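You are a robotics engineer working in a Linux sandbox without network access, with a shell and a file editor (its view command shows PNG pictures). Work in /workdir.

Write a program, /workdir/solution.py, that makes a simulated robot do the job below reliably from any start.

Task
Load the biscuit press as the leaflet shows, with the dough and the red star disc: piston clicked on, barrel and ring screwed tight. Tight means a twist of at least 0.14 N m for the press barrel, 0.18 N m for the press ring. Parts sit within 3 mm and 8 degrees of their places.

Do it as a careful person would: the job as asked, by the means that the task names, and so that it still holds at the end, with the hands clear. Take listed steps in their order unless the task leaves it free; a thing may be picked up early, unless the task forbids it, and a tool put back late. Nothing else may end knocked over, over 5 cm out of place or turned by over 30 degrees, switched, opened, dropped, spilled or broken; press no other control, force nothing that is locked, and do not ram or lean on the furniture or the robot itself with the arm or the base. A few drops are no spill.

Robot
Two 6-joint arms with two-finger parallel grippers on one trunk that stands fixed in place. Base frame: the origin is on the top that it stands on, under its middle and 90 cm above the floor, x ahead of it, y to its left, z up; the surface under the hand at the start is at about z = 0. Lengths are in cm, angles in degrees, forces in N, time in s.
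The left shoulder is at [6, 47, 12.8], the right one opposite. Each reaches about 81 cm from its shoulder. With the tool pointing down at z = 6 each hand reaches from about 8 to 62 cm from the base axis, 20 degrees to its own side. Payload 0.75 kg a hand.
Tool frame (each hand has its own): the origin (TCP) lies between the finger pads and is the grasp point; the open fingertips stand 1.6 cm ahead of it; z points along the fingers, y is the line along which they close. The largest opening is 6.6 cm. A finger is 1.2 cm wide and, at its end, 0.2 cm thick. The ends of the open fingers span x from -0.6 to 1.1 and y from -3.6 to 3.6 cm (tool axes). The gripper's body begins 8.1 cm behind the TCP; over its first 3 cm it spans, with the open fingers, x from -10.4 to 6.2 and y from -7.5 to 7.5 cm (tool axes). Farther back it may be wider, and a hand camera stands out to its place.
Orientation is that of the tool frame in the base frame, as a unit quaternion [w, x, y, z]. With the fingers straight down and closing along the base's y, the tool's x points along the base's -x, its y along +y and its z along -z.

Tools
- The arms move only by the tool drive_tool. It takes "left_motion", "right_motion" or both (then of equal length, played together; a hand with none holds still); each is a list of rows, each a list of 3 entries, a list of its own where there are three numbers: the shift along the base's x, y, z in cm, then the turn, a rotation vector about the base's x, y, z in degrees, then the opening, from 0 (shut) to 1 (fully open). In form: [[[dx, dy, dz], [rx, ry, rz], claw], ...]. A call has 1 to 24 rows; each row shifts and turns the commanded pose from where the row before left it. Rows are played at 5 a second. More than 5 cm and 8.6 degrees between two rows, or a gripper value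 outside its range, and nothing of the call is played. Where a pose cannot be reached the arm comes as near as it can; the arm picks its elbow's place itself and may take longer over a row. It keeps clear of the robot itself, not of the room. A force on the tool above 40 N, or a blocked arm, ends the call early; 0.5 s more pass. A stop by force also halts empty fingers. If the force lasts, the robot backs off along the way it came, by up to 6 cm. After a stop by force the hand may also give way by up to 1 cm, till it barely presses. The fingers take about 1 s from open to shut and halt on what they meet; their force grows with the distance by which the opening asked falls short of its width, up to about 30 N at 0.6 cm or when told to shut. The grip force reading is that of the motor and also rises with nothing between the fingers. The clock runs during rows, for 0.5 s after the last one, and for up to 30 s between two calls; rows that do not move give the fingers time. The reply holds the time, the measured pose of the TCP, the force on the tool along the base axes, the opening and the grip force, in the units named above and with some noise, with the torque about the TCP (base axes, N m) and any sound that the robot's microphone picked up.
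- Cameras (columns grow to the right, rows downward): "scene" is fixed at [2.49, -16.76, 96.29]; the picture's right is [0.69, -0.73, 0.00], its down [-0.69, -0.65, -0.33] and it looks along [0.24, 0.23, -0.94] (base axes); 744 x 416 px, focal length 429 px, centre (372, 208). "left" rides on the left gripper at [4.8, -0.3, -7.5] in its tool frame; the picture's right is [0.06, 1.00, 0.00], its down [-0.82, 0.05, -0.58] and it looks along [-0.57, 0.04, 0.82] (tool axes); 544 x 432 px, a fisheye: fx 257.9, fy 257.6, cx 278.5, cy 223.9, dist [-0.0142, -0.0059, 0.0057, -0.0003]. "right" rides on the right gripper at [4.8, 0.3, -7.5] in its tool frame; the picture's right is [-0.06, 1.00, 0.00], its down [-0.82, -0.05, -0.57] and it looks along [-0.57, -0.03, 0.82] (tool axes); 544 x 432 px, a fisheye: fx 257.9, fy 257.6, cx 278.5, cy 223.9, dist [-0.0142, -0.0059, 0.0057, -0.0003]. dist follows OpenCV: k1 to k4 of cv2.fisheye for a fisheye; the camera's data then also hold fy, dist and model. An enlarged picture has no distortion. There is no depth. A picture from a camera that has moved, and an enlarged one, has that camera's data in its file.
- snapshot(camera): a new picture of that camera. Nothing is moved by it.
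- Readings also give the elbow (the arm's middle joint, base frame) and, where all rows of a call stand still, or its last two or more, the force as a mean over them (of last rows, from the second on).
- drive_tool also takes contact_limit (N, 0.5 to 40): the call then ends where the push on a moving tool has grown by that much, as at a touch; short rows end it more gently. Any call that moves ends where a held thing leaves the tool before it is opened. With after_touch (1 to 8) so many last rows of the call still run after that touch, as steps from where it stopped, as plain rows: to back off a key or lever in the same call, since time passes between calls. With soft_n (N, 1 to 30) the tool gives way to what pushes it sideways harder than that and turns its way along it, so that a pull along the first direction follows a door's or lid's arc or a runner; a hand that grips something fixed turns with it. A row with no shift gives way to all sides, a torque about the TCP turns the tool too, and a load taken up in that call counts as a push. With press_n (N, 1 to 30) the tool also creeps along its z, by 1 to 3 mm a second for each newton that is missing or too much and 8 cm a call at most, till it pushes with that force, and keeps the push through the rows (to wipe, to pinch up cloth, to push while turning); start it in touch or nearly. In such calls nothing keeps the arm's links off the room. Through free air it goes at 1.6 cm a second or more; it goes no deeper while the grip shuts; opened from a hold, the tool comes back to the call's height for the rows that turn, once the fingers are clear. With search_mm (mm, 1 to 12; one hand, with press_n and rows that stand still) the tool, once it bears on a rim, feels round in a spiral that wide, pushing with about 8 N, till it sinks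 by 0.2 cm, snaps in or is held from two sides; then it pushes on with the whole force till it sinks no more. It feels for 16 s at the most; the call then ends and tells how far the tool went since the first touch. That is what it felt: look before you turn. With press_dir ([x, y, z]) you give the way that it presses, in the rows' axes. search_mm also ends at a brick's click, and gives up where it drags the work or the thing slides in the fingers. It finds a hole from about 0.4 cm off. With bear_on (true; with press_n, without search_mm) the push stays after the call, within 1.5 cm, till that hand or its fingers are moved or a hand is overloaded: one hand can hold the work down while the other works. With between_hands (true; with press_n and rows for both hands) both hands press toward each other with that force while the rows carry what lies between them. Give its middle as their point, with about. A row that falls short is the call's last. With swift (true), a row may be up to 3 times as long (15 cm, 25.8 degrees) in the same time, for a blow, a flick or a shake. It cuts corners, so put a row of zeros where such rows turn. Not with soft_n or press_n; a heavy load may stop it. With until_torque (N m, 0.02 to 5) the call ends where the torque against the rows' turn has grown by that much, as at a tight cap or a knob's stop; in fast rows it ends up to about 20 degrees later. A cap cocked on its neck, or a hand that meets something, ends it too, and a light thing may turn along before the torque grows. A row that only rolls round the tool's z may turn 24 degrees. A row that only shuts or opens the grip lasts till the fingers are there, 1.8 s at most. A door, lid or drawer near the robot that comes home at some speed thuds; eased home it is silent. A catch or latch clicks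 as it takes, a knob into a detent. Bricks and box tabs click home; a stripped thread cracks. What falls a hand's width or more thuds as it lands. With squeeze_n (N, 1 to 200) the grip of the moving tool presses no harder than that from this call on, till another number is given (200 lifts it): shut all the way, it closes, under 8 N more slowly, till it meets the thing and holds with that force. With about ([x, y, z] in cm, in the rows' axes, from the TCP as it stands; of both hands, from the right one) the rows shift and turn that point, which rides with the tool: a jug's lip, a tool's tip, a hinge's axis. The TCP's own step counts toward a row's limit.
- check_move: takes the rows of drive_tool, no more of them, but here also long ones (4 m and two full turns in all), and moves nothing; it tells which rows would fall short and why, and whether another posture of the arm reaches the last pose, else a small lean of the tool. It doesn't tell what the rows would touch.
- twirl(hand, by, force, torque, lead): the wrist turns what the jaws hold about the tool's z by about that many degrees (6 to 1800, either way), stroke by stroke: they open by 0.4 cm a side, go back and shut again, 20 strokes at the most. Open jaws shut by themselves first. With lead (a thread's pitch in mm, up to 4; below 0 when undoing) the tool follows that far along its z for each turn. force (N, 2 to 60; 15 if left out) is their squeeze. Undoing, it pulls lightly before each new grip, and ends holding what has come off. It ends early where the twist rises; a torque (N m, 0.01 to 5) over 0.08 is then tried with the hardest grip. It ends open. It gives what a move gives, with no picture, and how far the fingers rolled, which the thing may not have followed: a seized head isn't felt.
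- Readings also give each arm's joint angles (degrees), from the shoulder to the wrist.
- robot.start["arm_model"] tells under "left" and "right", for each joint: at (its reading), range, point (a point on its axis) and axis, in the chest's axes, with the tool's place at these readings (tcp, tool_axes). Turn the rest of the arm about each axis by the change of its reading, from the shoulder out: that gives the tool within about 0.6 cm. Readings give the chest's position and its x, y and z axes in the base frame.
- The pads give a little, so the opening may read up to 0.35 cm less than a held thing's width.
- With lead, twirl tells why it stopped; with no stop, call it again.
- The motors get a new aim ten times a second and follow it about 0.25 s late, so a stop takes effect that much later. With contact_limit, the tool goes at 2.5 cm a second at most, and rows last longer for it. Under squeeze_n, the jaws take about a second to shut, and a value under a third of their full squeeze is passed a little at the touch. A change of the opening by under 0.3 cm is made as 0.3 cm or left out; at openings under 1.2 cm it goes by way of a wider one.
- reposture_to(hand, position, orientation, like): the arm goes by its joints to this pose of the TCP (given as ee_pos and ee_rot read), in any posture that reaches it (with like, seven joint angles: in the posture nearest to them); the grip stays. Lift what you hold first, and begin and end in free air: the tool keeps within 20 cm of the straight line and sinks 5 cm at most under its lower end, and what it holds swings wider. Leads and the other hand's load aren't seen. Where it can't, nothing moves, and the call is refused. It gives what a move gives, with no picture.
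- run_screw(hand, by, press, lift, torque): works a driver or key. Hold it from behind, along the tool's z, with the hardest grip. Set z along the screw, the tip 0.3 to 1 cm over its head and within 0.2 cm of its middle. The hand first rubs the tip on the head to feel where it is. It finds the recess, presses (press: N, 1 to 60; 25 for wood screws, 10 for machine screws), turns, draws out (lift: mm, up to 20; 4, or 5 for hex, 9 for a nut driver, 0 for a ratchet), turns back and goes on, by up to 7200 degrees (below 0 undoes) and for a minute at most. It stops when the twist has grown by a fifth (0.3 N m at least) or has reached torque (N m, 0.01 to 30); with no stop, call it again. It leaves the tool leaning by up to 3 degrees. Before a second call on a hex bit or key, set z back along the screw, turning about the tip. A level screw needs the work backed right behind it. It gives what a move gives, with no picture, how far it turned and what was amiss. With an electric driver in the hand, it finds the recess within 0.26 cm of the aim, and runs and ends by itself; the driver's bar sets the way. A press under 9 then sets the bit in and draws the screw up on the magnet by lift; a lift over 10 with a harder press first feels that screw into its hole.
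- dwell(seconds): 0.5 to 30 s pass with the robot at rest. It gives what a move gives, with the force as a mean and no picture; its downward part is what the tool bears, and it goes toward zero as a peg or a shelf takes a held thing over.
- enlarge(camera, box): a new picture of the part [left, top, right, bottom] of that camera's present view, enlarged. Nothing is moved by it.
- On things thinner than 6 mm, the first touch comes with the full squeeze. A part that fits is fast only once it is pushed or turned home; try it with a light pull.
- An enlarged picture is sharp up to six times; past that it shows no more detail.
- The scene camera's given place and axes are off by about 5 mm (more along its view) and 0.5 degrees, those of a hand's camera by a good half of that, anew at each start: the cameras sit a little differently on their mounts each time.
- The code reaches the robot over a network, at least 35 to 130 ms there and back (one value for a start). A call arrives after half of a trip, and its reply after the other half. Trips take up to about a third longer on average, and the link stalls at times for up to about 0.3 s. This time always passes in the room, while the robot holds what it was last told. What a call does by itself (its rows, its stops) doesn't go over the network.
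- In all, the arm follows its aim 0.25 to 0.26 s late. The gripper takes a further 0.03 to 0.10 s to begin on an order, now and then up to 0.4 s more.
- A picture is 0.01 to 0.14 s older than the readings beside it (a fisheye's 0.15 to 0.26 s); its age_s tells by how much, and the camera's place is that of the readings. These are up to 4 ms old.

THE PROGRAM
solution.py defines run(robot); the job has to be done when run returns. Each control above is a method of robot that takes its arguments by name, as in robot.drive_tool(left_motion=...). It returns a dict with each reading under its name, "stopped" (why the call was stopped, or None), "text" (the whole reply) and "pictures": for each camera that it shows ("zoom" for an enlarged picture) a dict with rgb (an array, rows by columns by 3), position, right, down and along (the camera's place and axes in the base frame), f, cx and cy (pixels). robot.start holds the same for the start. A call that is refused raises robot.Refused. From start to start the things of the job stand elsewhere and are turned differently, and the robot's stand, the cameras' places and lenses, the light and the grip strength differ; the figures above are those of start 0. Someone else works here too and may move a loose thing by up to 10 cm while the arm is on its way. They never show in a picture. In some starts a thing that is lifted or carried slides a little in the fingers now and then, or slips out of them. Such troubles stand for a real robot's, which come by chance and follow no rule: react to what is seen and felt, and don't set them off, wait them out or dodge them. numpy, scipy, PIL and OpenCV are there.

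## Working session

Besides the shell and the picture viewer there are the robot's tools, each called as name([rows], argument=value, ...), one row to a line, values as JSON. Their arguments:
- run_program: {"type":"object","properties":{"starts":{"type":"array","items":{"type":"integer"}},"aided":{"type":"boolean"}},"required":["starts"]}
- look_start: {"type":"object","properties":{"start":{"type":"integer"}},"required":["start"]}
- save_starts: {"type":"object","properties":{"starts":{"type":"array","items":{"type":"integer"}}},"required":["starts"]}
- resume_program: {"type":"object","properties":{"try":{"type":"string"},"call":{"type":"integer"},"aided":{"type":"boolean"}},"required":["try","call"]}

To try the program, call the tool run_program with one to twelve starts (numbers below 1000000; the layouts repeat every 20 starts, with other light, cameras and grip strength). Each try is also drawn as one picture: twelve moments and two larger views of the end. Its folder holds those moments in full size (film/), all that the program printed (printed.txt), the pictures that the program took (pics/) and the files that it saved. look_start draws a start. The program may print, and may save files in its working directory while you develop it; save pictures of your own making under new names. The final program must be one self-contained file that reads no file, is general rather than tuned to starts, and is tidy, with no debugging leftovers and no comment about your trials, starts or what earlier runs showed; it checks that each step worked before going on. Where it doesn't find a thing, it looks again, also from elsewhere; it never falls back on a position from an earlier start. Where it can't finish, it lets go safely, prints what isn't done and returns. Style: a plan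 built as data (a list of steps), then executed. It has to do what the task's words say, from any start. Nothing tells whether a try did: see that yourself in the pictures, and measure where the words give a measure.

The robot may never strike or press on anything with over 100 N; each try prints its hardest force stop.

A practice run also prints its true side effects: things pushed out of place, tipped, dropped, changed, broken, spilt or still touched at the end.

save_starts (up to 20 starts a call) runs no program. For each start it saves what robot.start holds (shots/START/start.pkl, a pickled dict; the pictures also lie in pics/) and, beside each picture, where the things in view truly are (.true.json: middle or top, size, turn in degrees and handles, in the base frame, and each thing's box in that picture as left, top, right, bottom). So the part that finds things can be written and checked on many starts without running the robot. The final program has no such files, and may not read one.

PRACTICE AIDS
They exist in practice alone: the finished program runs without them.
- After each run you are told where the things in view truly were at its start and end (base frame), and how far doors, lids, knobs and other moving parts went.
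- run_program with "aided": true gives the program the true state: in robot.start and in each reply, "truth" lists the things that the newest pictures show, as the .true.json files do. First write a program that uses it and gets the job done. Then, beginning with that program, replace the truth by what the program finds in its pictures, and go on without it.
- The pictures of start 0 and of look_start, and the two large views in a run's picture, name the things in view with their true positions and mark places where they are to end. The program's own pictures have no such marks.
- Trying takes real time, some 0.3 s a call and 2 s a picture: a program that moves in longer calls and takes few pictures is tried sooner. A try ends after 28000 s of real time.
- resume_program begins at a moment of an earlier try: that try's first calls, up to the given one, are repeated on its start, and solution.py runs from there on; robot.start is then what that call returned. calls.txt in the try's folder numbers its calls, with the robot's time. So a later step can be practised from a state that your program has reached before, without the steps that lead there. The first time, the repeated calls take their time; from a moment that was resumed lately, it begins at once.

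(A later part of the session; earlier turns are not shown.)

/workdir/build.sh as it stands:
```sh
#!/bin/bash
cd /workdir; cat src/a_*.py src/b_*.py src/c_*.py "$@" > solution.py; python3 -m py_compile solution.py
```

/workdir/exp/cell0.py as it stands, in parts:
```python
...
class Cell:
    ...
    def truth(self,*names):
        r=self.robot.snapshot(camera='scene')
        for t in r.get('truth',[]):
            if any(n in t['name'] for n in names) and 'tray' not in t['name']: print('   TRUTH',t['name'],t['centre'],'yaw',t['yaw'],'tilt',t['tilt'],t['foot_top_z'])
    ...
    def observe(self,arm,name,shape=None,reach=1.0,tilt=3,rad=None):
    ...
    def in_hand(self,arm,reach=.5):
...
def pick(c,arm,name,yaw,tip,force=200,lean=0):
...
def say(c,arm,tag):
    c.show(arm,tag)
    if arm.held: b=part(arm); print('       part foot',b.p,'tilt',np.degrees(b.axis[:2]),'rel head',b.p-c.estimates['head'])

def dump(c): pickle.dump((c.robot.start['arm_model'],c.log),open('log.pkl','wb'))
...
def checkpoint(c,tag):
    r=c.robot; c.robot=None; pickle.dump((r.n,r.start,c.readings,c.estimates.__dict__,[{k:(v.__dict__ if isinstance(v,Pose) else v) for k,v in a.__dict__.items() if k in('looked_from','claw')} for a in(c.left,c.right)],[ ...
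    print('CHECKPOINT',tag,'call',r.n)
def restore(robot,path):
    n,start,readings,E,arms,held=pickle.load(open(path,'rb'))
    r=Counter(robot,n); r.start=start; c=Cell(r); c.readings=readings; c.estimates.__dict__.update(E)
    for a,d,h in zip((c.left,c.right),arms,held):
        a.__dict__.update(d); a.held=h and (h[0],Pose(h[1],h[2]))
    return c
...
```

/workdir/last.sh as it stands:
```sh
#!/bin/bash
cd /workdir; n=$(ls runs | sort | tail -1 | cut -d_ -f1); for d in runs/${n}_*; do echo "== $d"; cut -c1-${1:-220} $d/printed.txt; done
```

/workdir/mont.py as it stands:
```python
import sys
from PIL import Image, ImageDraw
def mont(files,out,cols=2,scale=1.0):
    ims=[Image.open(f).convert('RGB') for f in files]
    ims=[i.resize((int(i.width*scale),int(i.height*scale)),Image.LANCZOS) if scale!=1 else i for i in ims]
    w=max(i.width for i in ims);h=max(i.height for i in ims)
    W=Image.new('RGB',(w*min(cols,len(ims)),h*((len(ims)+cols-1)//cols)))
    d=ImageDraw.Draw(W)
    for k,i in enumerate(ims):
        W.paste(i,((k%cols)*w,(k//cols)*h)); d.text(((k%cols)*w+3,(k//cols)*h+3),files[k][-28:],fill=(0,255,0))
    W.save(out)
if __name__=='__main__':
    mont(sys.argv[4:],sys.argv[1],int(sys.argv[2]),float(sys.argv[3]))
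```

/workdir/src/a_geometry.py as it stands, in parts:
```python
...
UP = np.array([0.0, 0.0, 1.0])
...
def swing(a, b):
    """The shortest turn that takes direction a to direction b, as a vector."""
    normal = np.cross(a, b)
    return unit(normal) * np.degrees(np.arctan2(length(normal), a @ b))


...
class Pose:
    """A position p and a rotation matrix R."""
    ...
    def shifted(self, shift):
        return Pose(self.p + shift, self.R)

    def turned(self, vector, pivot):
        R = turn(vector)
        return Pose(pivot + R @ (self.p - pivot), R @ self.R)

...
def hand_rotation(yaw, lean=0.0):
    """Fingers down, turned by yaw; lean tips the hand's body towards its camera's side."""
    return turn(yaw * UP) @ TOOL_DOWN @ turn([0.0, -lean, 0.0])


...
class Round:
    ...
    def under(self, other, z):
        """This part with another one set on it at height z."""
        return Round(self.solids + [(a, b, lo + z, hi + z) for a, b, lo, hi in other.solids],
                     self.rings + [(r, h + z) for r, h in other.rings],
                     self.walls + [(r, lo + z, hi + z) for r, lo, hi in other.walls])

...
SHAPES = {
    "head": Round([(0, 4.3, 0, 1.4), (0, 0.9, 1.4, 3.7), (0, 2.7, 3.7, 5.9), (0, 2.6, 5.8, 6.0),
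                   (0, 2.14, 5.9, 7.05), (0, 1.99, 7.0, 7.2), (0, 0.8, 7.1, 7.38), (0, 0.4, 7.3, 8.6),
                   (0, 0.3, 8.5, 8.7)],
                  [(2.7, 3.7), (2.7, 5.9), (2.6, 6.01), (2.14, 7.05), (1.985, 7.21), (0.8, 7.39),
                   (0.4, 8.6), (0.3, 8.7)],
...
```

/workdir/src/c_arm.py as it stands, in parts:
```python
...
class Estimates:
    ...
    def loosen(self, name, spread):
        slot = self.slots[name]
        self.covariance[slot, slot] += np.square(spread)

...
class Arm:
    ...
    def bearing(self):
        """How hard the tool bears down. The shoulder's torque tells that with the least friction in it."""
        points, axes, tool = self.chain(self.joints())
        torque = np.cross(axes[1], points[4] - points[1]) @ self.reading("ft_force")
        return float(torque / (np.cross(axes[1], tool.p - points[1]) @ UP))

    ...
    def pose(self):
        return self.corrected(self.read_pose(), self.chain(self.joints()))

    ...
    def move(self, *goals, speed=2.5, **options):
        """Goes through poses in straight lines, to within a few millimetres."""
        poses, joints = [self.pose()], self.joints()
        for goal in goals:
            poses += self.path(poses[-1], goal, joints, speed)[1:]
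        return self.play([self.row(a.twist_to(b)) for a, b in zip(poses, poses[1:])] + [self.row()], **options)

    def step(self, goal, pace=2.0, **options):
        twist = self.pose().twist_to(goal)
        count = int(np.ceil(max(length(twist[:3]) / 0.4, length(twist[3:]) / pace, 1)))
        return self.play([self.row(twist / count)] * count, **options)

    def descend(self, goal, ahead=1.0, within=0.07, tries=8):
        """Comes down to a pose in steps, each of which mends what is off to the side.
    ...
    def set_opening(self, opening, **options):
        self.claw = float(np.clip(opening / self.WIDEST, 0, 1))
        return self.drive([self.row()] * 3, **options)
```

```bash
cd /workdir; ./last.sh 400 | grep -v -e misfit -e "part foot" -e push
```

```text
== runs/013_start3
   [1] head p [17.8   0.95  0.01] tilt [ 0.03 -0.02] match 0.62 seen 1.00
at t 162.2 [17.89  0.9  17.74] lean [-0.2  0.2] N 2.8 F [-3.8, 13.4, -4.4] T [-0.16, -0.08, -0.02] w 6.55 0.0
closed t 163.7 [17.95  0.9  17.74] lean [0.19 0.43] N 3.7 F [0.1, -3.4, 5.4] T [0.52, 0.24, 0.03] w 4.94 25.9
CHECKPOINT grip call 158
 bear t 164.5 [17.95  0.9  17.74] lean [0.19 0.43] N 3.8 F [-0.1, -2.3, 5.0] T [0.29, 0.48, 0.02] w 4.94 25.7
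 bear t 165.2 [17.95  0.9  17.74] lean [0.05 0.22] N 5.0 F [-2.0, 5.4, 2.0] T [-0.22, 0.15, -0.02] w 4.94 25.8
 bear t 166.0 [17.95  0.9  17.74] lean [0.05 0.22] N 5.3 F [-0.3, 6.3, 2.1] T [-0.24, 0.31, -0.03] w 4.96 26.2
 bear t 166.8 [17.93  0.9  17.74] lean [-0.44 -0.08] N 6.0 F [-2.6, 12.3, -0.5] T [-0.36, 0.29, -0.03] w 4.96 25.8
   TRUTH biscuit press head [17.9, 0.9, 4.4] yaw 8.0 tilt 0 [0.0, 8.7]
   TRUTH press barrel [17.9, 0.9, 12.0] yaw 173.0 tilt 0 [6.0, 18.1]
 turn 56.6 t 167.6 [17.88  0.87 17.71] lean [-0.31 -0.07] N 6.3 F [0.4, 0.5, 6.1] T [0.18, -0.21, 0.18] w 4.96 26.0
 turn 51.5 t 168.3 [17.95  0.9  17.71] lean [-0.18 -0.04] N 4.3 F [0.0, -0.3, 4.4] T [-0.17, -0.26, 0.14] w 4.96 26.0
 turn 46.5 t 169.1 [18.01  0.91 17.7 ] lean [-0.06 -0.02] N 3.8 F [0.2, -5.5, 6.6] T [0.23, -0.11, 0.19] w 4.96 26.0
 turn 41.7 t 169.8 [18.03  0.86 17.67] lean [0.41 0.36] N 5.6 F [4.2, -11.9, 12.1] T [0.39, -0.02, 0.23] w 4.96 25.7
   TRUTH biscuit press head [18.0, 0.9, 4.4] yaw -1.0 tilt 0 [0.0, 8.7]
   TRUTH press barrel [17.9, 0.9, 12.0] yaw 155.0 tilt 0 [6.0, 18.0]
 turn 37.2 t 170.7 [17.93  0.9  17.66] lean [-0.07  0.35] N 4.0 F [2.5, -9.9, 9.3] T [0.06, 0.17, 0.21] w 4.96 25.6
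 turn 31.7 t 171.4 [17.89  0.93 17.62] lean [-0.05  0.31] N 5.3 F [3.3, -8.6, 10.0] T [0.02, 0.05, 0.19] w 4.96 25.9
 turn 26.9 t 172.2 [17.84  0.97 17.54] lean [0.08 0.29] N 4.8 F [0.0, -2.9, 6.2] T [-0.27, -0.09, 0.17] w 4.96 26.2
 turn 21.9 t 172.9 [17.88  1.01 17.5 ] lean [-0.21 -0.06] N 8.0 F [0.4, 2.4, 6.8] T [-0.35, 0.07, 0.24] w 4.94 25.5
   TRUTH biscuit press head [17.9, 1.0, 4.4] yaw -15.0 tilt 0 [0.0, 8.7]
   TRUTH press barrel [17.8, 1.0, 12.0] yaw 139.0 tilt 0 [6.0, 18.0]
 bear t 174.0 [17.88  1.01 17.5 ] lean [-0.21 -0.06] N 10.3 F [0.0, -2.4, 11.5] T [0.22, 0.3, 0.22] w 4.94 25.9
 bear t 174.7 [17.88  1.   17.5 ] lean [-0.1  -0.03] N 13.8 F [-2.6, 11.9, 7.5] T [-0.2, -0.14, 0.19] w 4.94 26.0
 bear t 175.5 [17.94  0.98 17.48] lean [-0.01  0.11] N 16.4 F [-2.9, 13.7, 9.2] T [-0.24, -0.14, 0.1] w 4.94 25.5
 bear t 176.2 [17.95  0.97 17.48] lean [ 0.03 -0.11] N 13.3 F [-2.9, 14.0, 6.0] T [-0.37, -0.06, 0.07] w 4.94 26.0
   TRUTH biscuit press head [17.9, 1.0, 4.4] yaw -16.0 tilt 0 [0.0, 8.7]
   TRUTH press barrel [17.9, 1.0, 12.0] yaw 138.0 tilt 0 [6.0, 18.0]
 turn 16.7 t 177.2 [18.06  0.81 17.44] lean [0.16 0.43] N 10.5 F [-0.6, 5.5, 7.7] T [-0.04, -0.13, 0.2] w 4.94 26.0
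 turn 12.0 t 178.1 [18.04  0.81 17.35] lean [0.17 0.37] N 11.9 F [1.8, -4.9, 14.5] T [0.34, 0.21, 0.2] w 4.92 25.4
 turn 6.9 t 178.8 [17.96  0.82 17.12] lean [-0.4   0.26] N 9.7 F [0.6, -2.3, 10.9] T [-0.05, 0.08, 0.19] w 4.88 23.9
 turn 2.2 t 179.6 [17.88  0.87 17.08] lean [-0.18  0.34] N 12.1 F [2.7, -12.5, 18.5] T [0.42, 0.06, 0.26] w 4.88 24.2
   TRUTH biscuit press head [17.9, 0.8, 4.4] yaw -25.0 tilt 0 [0.0, 8.7]
   TRUTH press barrel [17.9, 0.9, 12.0] yaw 127.0 tilt 0 [6.0, 18.0]
 turn -2.8 t 180.4 [17.85  0.88 17.05] lean [-0.2   0.42] N 12.5 F [1.6, -3.0, 14.2] T [-0.21, 0.1, 0.28] w 4.88 24.0
 turn -7.5 t 181.2 [17.79  0.95 16.99] lean [-0.11  0.13] N 14.3 F [0.6, -0.9, 14.8] T [-0.22, 0.06, 0.33] w 4.88 24.1
 turn -12.8 t 181.9 [17.77  0.97 16.92] lean [-0.04 -0.04] N 11.6 F [-0.7, 0.3, 11.4] T [-0.21, 0.11, 0.2] w 4.86 24.0
 turn -18.0 t 182.7 [17.84  1.02 16.81] lean [ 0.02 -0.1 ] N 14.8 F [1.6, -7.2, 18.4] T [0.46, 0.21, 0.28] w 4.86 24.4
   TRUTH biscuit press head [17.8, 1.0, 4.4] yaw -39.0 tilt 0 [0.0, 8.7]
   TRUTH press barrel [17.8, 1.0, 12.0] yaw 109.0 tilt 0 [6.0, 18.0]
 bear t 183.5 [17.85  1.01 16.81] lean [0.04 0.01] N 17.3 F [0.6, -4.2, 19.4] T [0.47, 0.24, 0.26] w 4.86 23.8
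 bear t 184.2 [17.89  0.99 16.78] lean [-0.04  0.26] N 24.3 F [-2.5, 4.1, 22.0] T [0.47, 0.2, 0.13] w 4.86 23.8
 bear t 185.0 [17.89  0.99 16.76] lean [0.04 0.02] N 21.9 F [-4.1, 14.3, 14.5] T [-0.18, 0.07, 0.2] w 4.86 23.7
 bear t 185.7 [17.91  0.99 16.76] lean [ 0.02 -0.09] N 21.2 F [-4.1, 15.0, 13.4] T [-0.24, 0.04, 0.16] w 4.86 23.4
   TRUTH biscuit press head [17.9, 1.0, 4.4] yaw -40.0 tilt 0 [0.0, 8.7]
   TRUTH press barrel [17.9, 1.0, 12.0] yaw 108.0 tilt 0 [6.0, 18.0]
 turn -23.1 t 186.5 [18.19  0.79 16.29] lean [-0.21 -0.46] N 16.9 F [-0.9, 1.4, 16.1] T [0.43, 0.07, 0.19] w 4.88 23.9
 turn -27.0 t 187.5 [18.22  0.72 15.92] lean [-0.31  0.32] N 13.2 F [2.5, -9.7, 18.0] T [0.38, -0.01, 0.37] w 4.88 24.9
 turn -32.7 t 188.4 [17.95  0.88 15.57] lean [-0.18  0.48] N 11.1 F [3.8, -12.2, 17.1] T [0.41, 0.06, 0.26] w 4.88 24.2
 turn -37.8 t 189.2 [17.85  0.95 15.4 ] lean [-0.19  0.18] N 14.1 F [2.0, -6.1, 17.1] T [0.18, 0.16, 0.27] w 4.88 23.9
   TRUTH biscuit press head [17.9, 0.9, 4.4] yaw -58.0 tilt 0 [0.0, 8.7]
   TRUTH press barrel [17.8, 0.9, 12.0] yaw 90.0 tilt 0 [6.0, 18.0]
 turn -42.6 t 190.0 [17.82  0.95 15.24] lean [-0.18 -0.01] N 15.5 F [0.7, 0.3, 15.4] T [0.12, 0.08, 0.28] w 4.88 24.5
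 turn -48.0 t 190.7 [17.91  0.87 14.97] lean [-0.06  0.13] N 15.8 F [0.4, -3.3, 17.3] T [0.35, 0.01, 0.28] w 4.9 24.3
 turn -52.5 t 191.5 [17.88  0.89 14.64] lean [-0.08  0.19] N 14.2 F [0.6, -3.9, 16.0] T [0.25, 0.17, 0.27] w 4.9 24.6
 turn -57.9 t 192.2 [17.85  0.96 14.33] lean [-0.01 -0.06] N 14.4 F [1.0, -7.6, 17.8] T [0.28, 0.1, 0.3] w 4.9 24.5
   TRUTH biscuit press head [17.8, 0.9, 4.4] yaw -77.0 tilt 0 [0.0, 8.7]
   TRUTH press barrel [17.8, 0.9, 12.0] yaw 71.0 tilt 0 [6.0, 18.0]
 bear t 193.0 [17.85  0.98 14.28] lean [-0.11 -0.  ] N 16.7 F [-0.3, -3.7, 18.2] T [0.27, 0.14, 0.3] w 4.9 24.3
 bear t 193.8 [17.87  0.95 13.9 ] lean [-0.   0.2] N 16.1 F [-0.4, -4.6, 18.0] T [0.34, -0.02, 0.24] w 4.92 24.9
 bear t 194.5 [17.89  0.94 13.6 ] lean [ 0.14 -0.01] N 15.9 F [-1.8, -1.2, 16.2] T [0.3, 0.05, 0.29] w 4.92 25.2
 bear t 195.3 [17.9   0.93 13.38] lean [ 0.14 -0.  ] N 17.9 F [-0.4, -2.2, 18.7] T [0.32, 0.18, 0.27] w 4.92 25.0
   TRUTH biscuit press head [17.8, 0.9, 4.4] yaw -77.0 tilt 0 [0.0, 8.7]
   TRUTH press barrel [17.8, 0.9, 12.0] yaw 71.0 tilt 0 [6.0, 18.0]
 turn -62.6 t 196.1 [18.04  0.84 13.  ] lean [-0.2  -0.04] N 17.4 F [-0.3, -3.2, 18.6] T [0.29, 0.2, 0.28] w 4.9 24.6
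 turn -67.5 t 196.9 [17.99  0.86 12.48] lean [-0.16  0.13] N 12.9 F [2.5, -9.7, 17.0] T [0.29, -0.02, 0.28] w 4.9 24.9
 turn -72.4 t 197.6 [17.93  0.96 12.32] lean [-0.16  0.03] N 13.9 F [1.0, -5.0, 15.9] T [0.25, 0.21, 0.27] w 4.88 24.4
 turn -77.5 t 198.4 [17.91  0.96 11.99] lean [-0.21  0.26] N 14.9 F [1.2, -6.5, 17.5] T [0.34, 0.03, 0.26] w 4.9 24.8
   TRUTH biscuit press head [17.9, 0.9, 4.4] yaw -97.0 tilt 0 [0.0, 8.7]
   TRUTH press barrel [17.9, 0.9, 12.0] yaw 52.0 tilt 0 [6.0, 18.0]
 turn -82.5 t 199.2 [17.91  0.96 11.75] lean [-0.2   0.01] N 16.2 F [-1.0, 2.9, 15.0] T [0.19, 0.14, 0.28] w 4.9 24.6
 turn -87.5 t 200.0 [17.93  0.9  11.49] lean [-0.07  0.24] N 17.7 F [0.8, -4.2, 19.3] T [0.29, 0.0, 0.23] w 4.9 25.5
 turn -92.4 t 200.7 [17.98  0.88 11.18] lean [-0.09 -0.02] N 17.3 F [1.6, -2.6, 18.4] T [0.29, 0.13, 0.26] w 4.9 25.1
 turn -97.7 t 201.5 [17.94  0.85 10.85] lean [-0.12  0.05] N 16.4 F [0.9, -0.2, 16.5] T [0.13, 0.24, 0.29] w 4.9 25.6
   TRUTH biscuit press head [17.9, 0.8, 4.4] yaw -116.0 tilt 0 [0.0, 8.7]
   TRUTH press barrel [17.9, 0.8, 12.0] yaw 32.0 tilt 0 [6.0, 18.0]
 relieve t 202.5 [17.94  0.85 10.83] lean [-0.12  0.05] N 10.8 F [0.6, 0.3, 10.7] T [-0.42, 0.08, 0.32] w 4.9 25.0
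 relieve t 203.4 [17.85  1.   10.79] lean [-0.   -0.43] N 4.7 F [0.5, -0.6, 4.9] T [-0.38, -0.26, 0.03] w 4.9 24.2
 relieve t 204.2 [17.85  1.09 10.78] lean [ 0.07 -0.52] N 4.1 F [0.3, -1.2, 4.5] T [-0.31, -0.29, 0.05] w 4.88 23.9
 relieve t 204.9 [17.84  1.12 10.78] lean [-0.02 -0.59] N 3.6 F [-0.5, 2.9, 2.5] T [-0.25, -0.38, -0.04] w 4.88 24.0
 relieve t 205.7 [17.84  1.11 10.78] lean [ 0.15 -0.6 ] N 5.9 F [-1.5, 1.8, 5.1] T [0.28, -0.36, 0.0] w 4.88 24.7
 relieve t 206.4 [17.85  1.05 10.78] lean [ 0.16 -0.44] N 3.2 F [0.0, -2.2, 4.0] T [0.38, -0.21, 0.02] w 4.88 24.4
   TRUTH biscuit press head [17.7, 0.9, 4.4] yaw -118.0 tilt 0 [0.0, 8.7]
   TRUTH press barrel [17.8, 1.0, 12.0] yaw 30.0 tilt 0 [6.0, 18.0]
CHECKPOINT done call 227
```

```bash
cd /workdir
cat > exp/e5.py <<'EOF'
def run(robot):
    c=restore(robot,'/workdir/runs/013_start3/ck_done.pkl'); L,R=c.left,c.right; E=c.estimates
    HB=SHAPES['head'].under(SHAPES['barrel'],6.0)
    L.move(L.pose().shifted([0,0,8]),Pose([20,26,24],hand_rotation(0)))
    def over(arm,foot,yaw,lean):
        p=Pose(arm.pose().p,hand_rotation(yaw,lean)); b=p*arm.held[1]; return p.turned(swing(b.axis,UP),b.p).shifted(foot-b.p)
    def lower(arm,goal,force=7):
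        for i in range(40):
            p=arm.pose()
            if p.p[2]<goal.p[2]+.1 or arm.bearing()>force: break
            arm.step(Pose([*goal.p[:2],max(p.p[2]-.3,goal.p[2])],goal.R)); say(c,arm,' lower')
    E.loosen('head',[.3,.3,0])
    R.move(Pose(E['head']+[0,-3,24],hand_rotation(76,20))); c.observe(R,'head',shape=HB,rad=9,reach=1.5)
    pick(c,R,'dough',60,6.8,force=4.5,lean=20); c.truth('dough')
    p=R.pose(); R.move(Pose([*p.p[:2],28],p.R),over(R,E['head']+[0,0,20],76,20)); c.observe(R,'head',shape=HB,rad=9,reach=.5); c.in_hand(R); c.truth('dough')
    R.descend(over(R,E['head']+[0,0,18.4],76,20),ahead=8,within=.12); say(c,R,'over')
    lower(R,over(R,E['head']+[0,0,11.9],76,20)); c.truth('dough','head')
    R.set_opening(6.6); R.held=None; R.move(R.pose().shifted([0,0,4]),speed=1); c.truth('dough','head')
    c.observe(R,'head',shape=HB,rad=9,reach=.5); checkpoint(c,'dough')
    R.move(R.pose().shifted([0,-12,0]))
    pick(c,R,'disc',76,.45,lean=20); c.truth('disc')
    p=R.pose(); R.move(Pose([*p.p[:2],24],p.R),over(R,E['head']+[0,0,21],76,20)); c.observe(R,'head',shape=HB,rad=9,reach=.5); c.in_hand(R)
    R.descend(over(R,E['head']+[0,0,18.3],76,20),ahead=2); say(c,R,'over'); checkpoint(c,'discover')
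    lower(R,over(R,E['head']+[0,0,17.0],76,20)); c.truth('star','head')
    R.set_opening(6.6); R.held=None; R.move(R.pose().shifted([0,0,4]),speed=1); c.truth('star','head')
    c.observe(R,'head',shape=HB.under(SHAPES['disc'],17.4),rad=9,reach=.5); checkpoint(c,'disc')
    R.move(Pose([22,-28,26],hand_rotation(0)))
    pick(c,L,'ring',-76,.7,lean=20); c.truth('ring')
    HD=HB.under(SHAPES['disc'],17.4)
    p=L.pose(); L.move(Pose([*p.p[:2],25],p.R),over(L,E['head']+[0,0,21.5],-76,20)); c.observe(L,'head',shape=HD,rad=9,reach=.5); c.in_hand(L)
    L.descend(over(L,E['head']+[0,0,18.7],-76,20),ahead=2); say(c,L,'over'); checkpoint(c,'ringover')
    lower(L,over(L,E['head']+[0,0,16.5],-76,20)); c.truth('ring','head')
    L.set_opening(6.6); L.held=None; L.move(L.pose().shifted([0,0,4]),speed=1); c.truth('ring','head','star')
    c.observe(L,'head',shape=HD.under(SHAPES['ring'],17.6),rad=9,reach=.5); checkpoint(c,'ring')
    dump(c)
EOF
./build.sh exp/cell0.py exp/e5.py
```

```text
(no output)
```

resume_program(try="013_start3", call=227, aided=true)

```text
start 3: the program ran to its end; ended at 359 s after 152 calls; force stops 1, the hardest at 40 N; side effects: none; picture: runs/014_start3/film.png
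truly, at the start (base frame, cm): biscuit press head middle [18.4, 0.6, 4.4], turned 19.0 degrees; dough roll middle [29.5, -13.9, 4.3], turned -43.0 degrees; star disc middle [21.0, -13.2, 1.9], turned -90.0 degrees; press piston middle [25.0, 18.0, 1.3], turned 3.0 degrees; press barrel middle [30.8, 24.8, 6.4], turned -82.0 degrees; press ring middle [18.6, 29.4, 1.3], turned -65.0 degrees; press parts tray middle [25.9, 24.1, 0.6], turned -82.0 degrees; press disc tray middle [26.0, -18.0, 0.7], turned -90.0 degrees; bar disc middle [31.0, -22.8, 1.9], turned -90.0 degrees; flower disc middle [21.0, -22.8, 1.9], turned -90.0 degrees; biscuit press leaflet middle [60.3, 11.2, 13.3], turned -89.0 degrees
truly, at the end (base frame, cm): biscuit press head middle [17.7, 0.9, 4.4], turned -118.0 degrees; dough roll middle [17.9, 0.9, 13.2], turned -26.0 degrees; star disc middle [17.8, 1.0, 17.9], turned -91.0 degrees; press barrel middle [17.8, 1.0, 12.0], turned 30.0 degrees; press ring middle [17.8, 1.0, 18.6], turned -68.0 degrees; flower disc middle [21.0, -22.8, 1.9], turned -90.0 degrees; bar disc middle [31.0, -22.8, 1.9], turned -90.0 degrees; press disc tray middle [26.0, -18.0, 0.7], turned -90.0 degrees; press parts tray middle [26.3, 23.8, 0.6], turned -82.0 degrees
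, -1.7, 0.4] T [-0.08, 0.13, 0.05] w 5.62 26.1
lifted t 337.0 [18.44 29.86  5.48] lean [-4.95 19.18] N -7.2 F [1.4, -1.5, -8.4] T [-0.27, -0.18, 0.11] w 5.62 25.8
   [19] held_ring p [18.57 29.01  2.86] tilt [-0.29 -0.63] match 0.74 seen 0.97
      in hand: top [-0.51  0.01  1.11] foot [0.13 0.02 2.8 ] axis [-20.33  -0.44]
   TRUTH press ring [18.6, 29.1, 3.8] yaw -64.0 tilt 0 [2.9, 4.7]
   [20] head p [17.79  0.86 -0.22] tilt [-0.31  0.35] match 0.64 seen 0.89
      misfit [-0.16  0.01 -0.22 -0.35 -0.31] sd [0.02 0.03 0.09 0.18 0.17] True -> [17.75  0.99 -0.  ]
   [21] held_ring p [18.07  1.27 21.71] tilt [ 0.6  -0.85] match 0.71 seen 0.97
      in hand: top [-0.52  0.01  1.12] foot [0.12 0.02 2.8 ] axis [-20.34  -0.35]
over t 351.6 [17.47  1.73 21.23] lean [-4.51 20.1 ] N 1.5 F [1.8, -9.5, 8.3] T [0.42, -0.16, 0.01] w 5.62 25.7
       part foot [17.68  0.86 18.57] tilt [0.03 0.28] rel head [-0.07 -0.12 18.58]
CHECKPOINT ringover call 369
 lower t 352.3 [17.48  1.74 21.23] lean [-4.53 20.1 ] N 3.5 F [1.7, -6.5, 8.6] T [0.35, -0.16, -0.01] w 5.62 26.4
       part foot [17.69  0.87 18.57] tilt [0.04 0.3 ] rel head [-0.06 -0.11 18.58]
 lower t 353.1 [17.49  1.74 21.22] lean [-4.53 20.1 ] N 4.7 F [1.8, -9.1, 11.8] T [0.35, 0.02, 0.03] w 5.62 26.0
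       part foot [17.7   0.87 18.56] tilt [0.04 0.3 ] rel head [-0.04 -0.11 18.57]
 lower t 353.8 [17.49  1.78 21.22] lean [-4.61 20.49] N 4.2 F [1.5, -7.7, 10.3] T [-0.06, -0.03, -0.07] w 5.62 26.3
       part foot [17.71  0.9  18.57] tilt [-0.12  0.7 ] rel head [-0.04 -0.09 18.57]
 lower t 354.6 [17.51  1.82 21.21] lean [-4.98 20.36] N 6.4 F [0.1, 0.5, 7.3] T [-0.39, -0.18, -0.08] w 5.62 25.9
       part foot [17.75  0.94 18.57] tilt [-0.52  0.56] rel head [ 0.   -0.04 18.57]
 lower t 355.3 [17.5   1.9  21.17] lean [-4.63 20.33] N 7.6 F [-0.3, 0.3, 8.7] T [-0.3, -0.46, -0.07] w 5.64 26.1
       part foot [17.72  1.02 18.51] tilt [-0.08  0.54] rel head [-0.03  0.04 18.52]
   TRUTH biscuit press head [17.7, 0.9, 4.4] yaw -118.0 tilt 0 [0.0, 8.7]
   TRUTH press ring [17.6, 1.0, 19.3] yaw -65.0 tilt 1 [18.4, 20.3]
   TRUTH biscuit press head [17.7, 0.9, 4.4] yaw -118.0 tilt 0 [0.0, 8.7]
   TRUTH star disc [17.8, 1.0, 17.9] yaw -91.0 tilt 0 [17.4, 18.4]
   TRUTH press ring [17.8, 1.0, 18.6] yaw -68.0 tilt 0 [17.7, 19.5]
   [22] head p [17.77  1.09  0.23] tilt [-0.12 -0.37] match 0.75 seen 1.00
      misfit [-0.01  0.02  0.23  0.37 -0.12] sd [0.02 0.02 0.04 0.16 0.16] True -> [17.75  0.97  0.  ]
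CHECKPOINT ring call 379
```

```bash
cd /workdir; ./last.sh 400 | grep -v -e misfit 
```

```text
== runs/014_start3
   [1] head p [17.71 -0.09 -0.16] tilt [ 1.41 -0.02] match 0.54 seen 1.00
   [2] dough p [ 29.44 -14.     0.26] tilt [0.92 0.9 ] match 0.78 seen 1.00
   [3] dough p [ 29.76 -13.84   0.34] tilt [0.26 0.52] match 0.78 seen 1.00
   [4] dough p [ 29.72 -13.85   0.38] tilt [0.24 0.38] match 0.84 seen 1.00
at dough t 233.0 [ 29.4  -14.3    8.65] lean [ -9.88 -16.78] N 4.3 F [-0.8, -1.2, 4.5] T [-0.24, 0.14, 0.04] w 6.59 0.1
closed t 236.7 [ 29.41 -14.32   8.58] lean [ -9.88 -16.76] N 3.2 F [-2.0, -1.5, 2.7] T [-0.08, -0.05, 0.0] w 3.46 3.8
lifted t 238.0 [ 29.16 -14.5   10.3 ] lean [ -8.82 -15.53] N -8.3 F [1.1, 0.0, -9.4] T [0.28, -0.12, -0.04] w 3.46 4.0
   [5] held_dough p [ 30.02 -13.07   1.57] tilt [-0.78 -3.11] match 0.37 seen 0.85
      in hand: top [-0.93 -0.11  1.28] foot [ 1.12 -0.01  8.81] axis [-15.03  -0.74]
   TRUTH dough roll [29.3, -14.2, 6.0] yaw -43.0 tilt 1 [2.1, 10.0]
   [6] head p [17.96  0.94 -0.01] tilt [-0.01  0.37] match 0.68 seen 0.83
   [7] held_dough p [18.33  1.47 20.59] tilt [-0.96 -3.34] match 0.36 seen 0.76
      in hand: top [-0.57  0.13  0.68] foot [1.78 0.13 8.12] axis [-17.24  -0.01]
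   TRUTH dough roll [18.2, 1.0, 24.7] yaw -27.0 tilt 2 [20.7, 28.7]
over t 246.6 [17.76  0.23 26.48] lean [ -4.83 -19.16] N -7.5 F [4.7, 18.4, 6.0] T [-0.27, 0.06, 0.03] w 3.46 4.0
       part foot [17.94  0.87 18.31] tilt [-0.01 -0.33] rel head [ 0.01  0.05 18.31]
 lower t 247.3 [17.83  0.22 26.35] lean [ -5.04 -18.98] N -6.7 F [4.9, 16.8, 5.8] T [-0.3, 0.17, 0.04] w 3.46 4.5
       part foot [18.02  0.84 18.18] tilt [-0.08 -0.18] rel head [ 0.1   0.02 18.18]
 lower t 248.1 [17.84  0.23 26.33] lean [ -5.05 -19.13] N -3.7 F [1.7, 5.1, -0.1] T [0.3, -0.01, -0.03] w 3.46 4.6
       part foot [18.03  0.87 18.16] tilt [-0.1  -0.33] rel head [ 0.11  0.05 18.16]
 lower t 248.8 [17.79  0.17 25.91] lean [ -4.96 -18.83] N -5.5 F [3.0, 14.1, 4.6] T [-0.22, 0.06, -0.02] w 3.46 4.3
       part foot [17.98  0.77 17.74] tilt [-0.1  0. ] rel head [ 0.06 -0.06 17.74]
 lower t 249.6 [17.76  0.12 25.59] lean [ -4.84 -18.61] N -5.2 F [4.1, 14.6, 5.4] T [-0.29, 0.05, -0.03] w 3.46 3.8
       part foot [17.94  0.68 17.41] tilt [-0.    0.25] rel head [ 0.02 -0.14 17.41]
 lower t 250.3 [17.7   0.23 25.5 ] lean [ -4.93 -18.84] N -3.3 F [3.1, 11.5, 5.1] T [-0.3, 0.05, 0.02] w 3.46 3.7
       part foot [17.89  0.83 17.33] tilt [-0.12  0.01] rel head [-0.03  0.01 17.33]
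 lower t 251.1 [17.61  0.31 25.2 ] lean [ -4.62 -18.89] N -3.8 F [3.4, 11.9, 4.8] T [-0.29, -0.01, -0.02] w 3.46 4.1
       part foot [17.75  0.91 17.03] tilt [ 0.19 -0.03] rel head [-0.17  0.09 17.03]
 lower t 251.8 [17.67  0.26 24.68] lean [ -4.51 -18.67] N -5.1 F [4.4, 14.4, 5.1] T [-0.26, 0.1, -0.01] w 3.46 4.4
       part foot [17.8   0.82 16.5 ] tilt [0.3  0.19] rel head [-0.12  0.   16.5 ]
 lower t 252.6 [17.8   0.21 24.1 ] lean [ -4.97 -18.84] N -6.7 F [4.5, 17.9, 5.6] T [-0.34, 0.2, 0.01] w 3.46 4.1
       part foot [17.99  0.81 15.93] tilt [-0.09 -0.01] rel head [ 0.06 -0.02 15.93]
 lower t 253.3 [17.81  0.24 23.9 ] lean [ -5.08 -18.9 ] N -6.8 F [4.1, 16.8, 4.5] T [-0.29, 0.17, 0.06] w 3.46 4.8
       part foot [18.01  0.85 15.72] tilt [-0.15 -0.09] rel head [ 0.08  0.02 15.72]
 lower t 254.1 [17.82  0.17 23.81] lean [ -5.02 -18.75] N -4.5 F [2.5, 5.8, -0.7] T [0.23, -0.17, -0.03] w 3.46 4.0
       part foot [18.02  0.75 15.64] tilt [-0.17  0.1 ] rel head [ 0.09 -0.07 15.64]
 lower t 254.8 [17.8   0.29 23.56] lean [ -4.97 -18.98] N -4.4 F [5.0, 13.5, 5.0] T [-0.34, -0.02, 0.03] w 3.46 4.1
       part foot [17.99  0.91 15.38] tilt [-0.13 -0.15] rel head [ 0.07  0.08 15.38]
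 lower t 255.6 [17.67  0.22 23.08] lean [ -4.7 -18.8] N -5.7 F [4.4, 15.3, 4.5] T [-0.32, -0.03, 0.03] w 3.46 3.6
       part foot [17.82  0.81 14.91] tilt [0.14 0.05] rel head [-0.1  -0.01 14.91]
 lower t 256.3 [17.65  0.2  22.82] lean [ -4.71 -18.81] N -4.9 F [3.7, 14.5, 4.6] T [-0.33, -0.04, -0.02] w 3.46 3.9
       part foot [17.8   0.79 14.65] tilt [0.16 0.03] rel head [-0.12 -0.03 14.65]
 lower t 257.1 [17.68  0.19 22.51] lean [ -4.71 -18.8 ] N -5.5 F [4.8, 15.2, 4.5] T [-0.25, 0.17, 0.05] w 3.46 4.0
       part foot [17.83  0.77 14.34] tilt [0.16 0.04] rel head [-0.09 -0.05 14.34]
 lower t 257.8 [17.69  0.24 22.3 ] lean [ -4.8  -18.87] N -5.1 F [3.6, 13.7, 3.7] T [-0.29, 0.2, -0.05] w 3.46 4.3
       part foot [17.86  0.83 14.13] tilt [ 0.07 -0.04] rel head [-0.06  0.01 14.13]
 lower t 258.6 [17.69  0.28 22.13] lean [ -4.81 -19.02] N -5.0 F [2.9, 12.4, 2.8] T [-0.3, 0.13, 0.01] w 3.46 3.7
       part foot [17.86  0.9  13.95] tilt [ 0.05 -0.19] rel head [-0.06  0.08 13.95]
 lower t 259.3 [17.86  0.15 21.7 ] lean [ -4.8  -18.86] N -3.8 F [3.7, 13.2, 4.7] T [-0.32, 0.11, -0.03] w 3.46 4.2
       part foot [18.02  0.75 13.53] tilt [ 0.06 -0.03] rel head [ 0.1  -0.07 13.53]
 lower t 260.1 [17.86  0.18 21.47] lean [ -4.89 -18.93] N -4.1 F [3.2, 12.6, 3.8] T [-0.33, 0.08, -0.01] w 3.46 4.4
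       part foot [18.04  0.79 13.3 ] tilt [-0.03 -0.1 ] rel head [ 0.12 -0.03 13.3 ]
 lower t 261.0 [17.81  0.18 21.4 ] lean [ -5.25 -18.8 ] N -3.9 F [2.6, 10.5, 2.6] T [-0.18, 0.1, 0.02] w 3.46 4.1
       part foot [18.05  0.77 13.22] tilt [-0.42  0.04] rel head [ 0.12 -0.06 13.22]
 lower t 261.8 [17.71  0.22 21.2 ] lean [ -4.97 -19.  ] N -1.9 F [3.3, 9.6, 4.4] T [-0.3, -0.02, 0.05] w 3.46 4.1
       part foot [17.91  0.84 13.02] tilt [-0.12 -0.17] rel head [-0.02  0.01 13.02]
 lower t 262.5 [17.67  0.28 21.02] lean [ -4.98 -19.15] N -1.5 F [-0.6, 0.8, -1.3] T [0.13, -0.15, -0.02] w 3.46 4.5
       part foot [17.86  0.92 12.85] tilt [-0.13 -0.33] rel head [-0.06  0.1  12.84]
 lower t 263.3 [17.72  0.17 20.87] lean [ -4.88 -18.93] N 1.2 F [1.4, 4.9, 4.7] T [-0.29, -0.02, -0.03] w 3.46 4.0
       part foot [17.9   0.78 12.7 ] tilt [-0.03 -0.1 ] rel head [-0.02 -0.05 12.7 ]
 lower t 264.0 [17.75  0.24 20.79] lean [ -5.   -19.16] N 2.4 F [-0.4, 3.0, 4.5] T [-0.34, -0.03, 0.01] w 3.46 4.5
       part foot [17.94  0.88 12.62] tilt [-0.12 -0.34] rel head [ 0.02  0.06 12.61]
 lower t 264.8 [17.67  0.2  20.47] lean [ -4.73 -18.94] N 2.5 F [-0.3, 2.8, 4.5] T [-0.32, -0.02, -0.03] w 3.46 4.4
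       part foot [17.83  0.81 12.3 ] tilt [ 0.14 -0.11] rel head [-0.1  -0.01 12.3 ]
 lower t 265.5 [17.66  0.14 20.27] lean [ -4.7  -18.79] N 2.8 F [0.1, 2.0, 4.4] T [-0.26, 0.19, 0.01] w 3.46 4.1
       part foot [17.81  0.73 12.1 ] tilt [0.17 0.05] rel head [-0.11 -0.1  12.1 ]
 lower t 266.3 [17.76  0.21 20.  ] lean [ -4.77 -18.71] N 2.4 F [-0.3, 2.9, 4.4] T [-0.27, 0.15, -0.03] w 3.46 4.0
       part foot [17.92  0.79 11.82] tilt [0.1  0.14] rel head [-0.   -0.04 11.82]
   TRUTH biscuit press head [17.7, 0.9, 4.4] yaw -118.0 tilt 0 [0.0, 8.7]
   TRUTH dough roll [17.8, 0.8, 15.9] yaw -26.0 tilt 1 [11.9, 19.8]
   TRUTH biscuit press head [17.7, 0.9, 4.4] yaw -118.0 tilt 0 [0.0, 8.7]
   TRUTH dough roll [17.9, 0.9, 13.2] yaw -26.0 tilt 0 [9.3, 17.1]
   [8] head p [17.94  0.79 -0.09] tilt [0.03 0.46] match 0.74 seen 1.00
CHECKPOINT dough call 287
   [9] disc p [ 21.2  -13.32   1.25] tilt [0.01 0.09] match 0.83 seen 1.00
   [10] disc p [ 21.24 -13.22   1.37] tilt [0.08 0.17] match 0.88 seen 1.00
   [11] disc p [ 21.22 -13.22   1.38] tilt [0.07 0.05] match 0.88 seen 1.00
at disc t 288.9 [ 21.1  -13.75   3.06] lean [ -4.76 -19.04] N -2.1 F [4.8, 6.5, -0.1] T [-0.25, 0.18, 0.04] w 6.55 0.1
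closed t 290.4 [ 21.1  -13.74   3.07] lean [ -4.83 -19.12] N -1.5 F [3.3, 6.1, 0.3] T [-0.25, 0.25, -0.01] w 4.81 25.8
lifted t 291.8 [ 20.94 -14.21   5.39] lean [ -4.43 -18.24] N -7.6 F [0.2, -0.1, -9.1] T [0.27, -0.1, -0.12] w 4.81 26.1
   [12] held_disc p [ 21.11 -13.77   3.74] tilt [0.44 1.28] match 0.90 seen 0.94
      in hand: top [-0.29 -0.01  0.78] foot [ 0.06 -0.01  1.72] axis [-20.08  -0.07]
   TRUTH star disc [20.9, -13.7, 4.3] yaw -90.0 tilt 1 [3.7, 4.8]
   TRUTH flower disc [21.0, -22.8, 1.9] yaw -90.0 tilt 0 [1.4, 2.4]
   TRUTH bar disc [31.0, -22.8, 1.9] yaw -90.0 tilt 0 [1.4, 2.4]
   [13] head p [17.89  0.88 -0.03] tilt [-0.04  0.3 ] match 0.71 seen 0.85
   [14] held_disc p [17.78  1.21 21.24] tilt [-0.29 -0.95] match 0.86 seen 0.94
      in hand: top [-0.29 -0.01  0.78] foot [ 0.06 -0.01  1.72] axis [-20.08  -0.1 ]
over t 305.9 [17.72  0.55 19.77] lean [ -4.97 -19.59] N -0.7 F [2.5, 9.6, 5.2] T [-0.29, 0.2, 0.04] w 4.81 26.5
       part foot [17.86  1.08 18.14] tilt [-0.06 -0.13] rel head [-0.02  0.16 18.14]
CHECKPOINT discover call 326
 lower t 306.6 [17.74  0.52 19.74] lean [ -5.11 -19.79] N 0.2 F [2.4, 10.5, 6.8] T [0.12, 0.13, 0.03] w 4.81 25.7
       part foot [17.88  1.06 18.11] tilt [-0.12 -0.37] rel head [-0.01  0.13 18.11]
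 lower t 307.4 [17.73  0.45 19.7 ] lean [ -5.29 -19.92] N 0.0 F [3.1, 12.9, 8.1] T [-0.17, -0.05, -0.01] w 4.83 26.4
       part foot [17.88  0.99 18.08] tilt [-0.31 -0.51] rel head [-0.01  0.07 18.08]
 lower t 308.1 [17.71  0.41 19.68] lean [ -4.91 -19.97] N 3.3 F [0.0, 3.9, 6.1] T [0.32, -0.19, -0.02] w 4.83 26.4
       part foot [17.85  0.95 18.06] tilt [-0.06 -0.52] rel head [-0.04  0.03 18.06]
 lower t 308.9 [17.7   0.37 19.66] lean [ -4.91 -19.83] N 3.7 F [0.0, 4.5, 6.9] T [0.39, 0.04, -0.02] w 4.83 26.0
       part foot [17.84  0.92 18.03] tilt [-0.03 -0.38] rel head [-0.04 -0.01 18.03]
 lower t 309.6 [17.69  0.3  19.63] lean [ -4.91 -19.67] N 7.7 F [-2.2, -0.7, 8.2] T [0.36, -0.14, 0.03] w 4.83 26.1
       part foot [17.83  0.84 18.  ] tilt [ 0.   -0.21] rel head [-0.06 -0.08 18.  ]
   TRUTH biscuit press head [17.7, 0.9, 4.4] yaw -118.0 tilt 0 [0.0, 8.7]
   TRUTH star disc [17.7, 0.8, 18.5] yaw -90.0 tilt 1 [18.0, 19.1]
   TRUTH biscuit press head [17.7, 0.9, 4.4] yaw -118.0 tilt 0 [0.0, 8.7]
   TRUTH star disc [17.8, 1.0, 17.9] yaw -91.0 tilt 0 [17.4, 18.4]
   [15] head p [17.91  0.96  0.08] tilt [-0.14 -0.48] match 0.63 seen 1.00
CHECKPOINT disc call 336
   [16] ring p [18.74 29.34  0.3 ] tilt [-0.29 -0.44] match 0.75 seen 1.00
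   [17] ring p [18.66 29.38  0.38] tilt [-0.56 -0.34] match 0.65 seen 1.00
   [18] ring p [18.63 29.3   0.35] tilt [-0.38 -0.26] match 0.63 seen 1.00
   STOP drive_tool stopped in row 1 (left hand): the force on the tool passed its limit at 40 N (the readings are from after the stop); the commanded pose is now the measured one
at ring t 334.1 [18.62 29.69  2.99] lean [-5.47 19.49] N 5.6 F [-1.4, 4.3, 5.5] T [-0.2, 0.24, 0.01] w 6.59 0.5
closed t 335.6 [18.6  29.65  3.02] lean [-5.42 19.58] N -1.0 F [2.6, -1.7, 0.4] T [-0.08, 0.13, 0.05] w 5.62 26.1
lifted t 337.0 [18.44 29.86  5.48] lean [-4.95 19.18] N -7.2 F [1.4, -1.5, -8.4] T [-0.27, -0.18, 0.11] w 5.62 25.8
   [19] held_ring p [18.57 29.01  2.86] tilt [-0.29 -0.63] match 0.74 seen 0.97
      in hand: top [-0.51  0.01  1.11] foot [0.13 0.02 2.8 ] axis [-20.33  -0.44]
   TRUTH press ring [18.6, 29.1, 3.8] yaw -64.0 tilt 0 [2.9, 4.7]
   [20] head p [17.79  0.86 -0.22] tilt [-0.31  0.35] match 0.64 seen 0.89
   [21] held_ring p [18.07  1.27 21.71] tilt [ 0.6  -0.85] match 0.71 seen 0.97
      in hand: top [-0.52  0.01  1.12] foot [0.12 0.02 2.8 ] axis [-20.34  -0.35]
over t 351.6 [17.47  1.73 21.23] lean [-4.51 20.1 ] N 1.5 F [1.8, -9.5, 8.3] T [0.42, -0.16, 0.01] w 5.62 25.7
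       part foot [17.68  0.86 18.57] tilt [0.03 0.28] rel head [-0.07 -0.12 18.58]
CHECKPOINT ringover call 369
 lower t 352.3 [17.48  1.74 21.23] lean [-4.53 20.1 ] N 3.5 F [1.7, -6.5, 8.6] T [0.35, -0.16, -0.01] w 5.62 26.4
       part foot [17.69  0.87 18.57] tilt [0.04 0.3 ] rel head [-0.06 -0.11 18.58]
 lower t 353.1 [17.49  1.74 21.22] lean [-4.53 20.1 ] N 4.7 F [1.8, -9.1, 11.8] T [0.35, 0.02, 0.03] w 5.62 26.0
       part foot [17.7   0.87 18.56] tilt [0.04 0.3 ] rel head [-0.04 -0.11 18.57]
 lower t 353.8 [17.49  1.78 21.22] lean [-4.61 20.49] N 4.2 F [1.5, -7.7, 10.3] T [-0.06, -0.03, -0.07] w 5.62 26.3
       part foot [17.71  0.9  18.57] tilt [-0.12  0.7 ] rel head [-0.04 -0.09 18.57]
 lower t 354.6 [17.51  1.82 21.21] lean [-4.98 20.36] N 6.4 F [0.1, 0.5, 7.3] T [-0.39, -0.18, -0.08] w 5.62 25.9
       part foot [17.75  0.94 18.57] tilt [-0.52  0.56] rel head [ 0.   -0.04 18.57]
 lower t 355.3 [17.5   1.9  21.17] lean [-4.63 20.33] N 7.6 F [-0.3, 0.3, 8.7] T [-0.3, -0.46, -0.07] w 5.64 26.1
       part foot [17.72  1.02 18.51] tilt [-0.08  0.54] rel head [-0.03  0.04 18.52]
   TRUTH biscuit press head [17.7, 0.9, 4.4] yaw -118.0 tilt 0 [0.0, 8.7]
   TRUTH press ring [17.6, 1.0, 19.3] yaw -65.0 tilt 1 [18.4, 20.3]
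   TRUTH biscuit press head [17.7, 0.9, 4.4] yaw -118.0 tilt 0 [0.0, 8.7]
   TRUTH star disc [17.8, 1.0, 17.9] yaw -91.0 tilt 0 [17.4, 18.4]
   TRUTH press ring [17.8, 1.0, 18.6] yaw -68.0 tilt 0 [17.7, 19.5]
   [22] head p [17.77  1.09  0.23] tilt [-0.12 -0.37] match 0.75 seen 1.00
CHECKPOINT ring call 379
```

```bash
cd /workdir
python3 mont.py pics/m.png 4 0.7 runs/014_start3/o0{01,04,05,07,06,12,13,15,18,19,20,22}*.jpg
```

```text
(no output)
```

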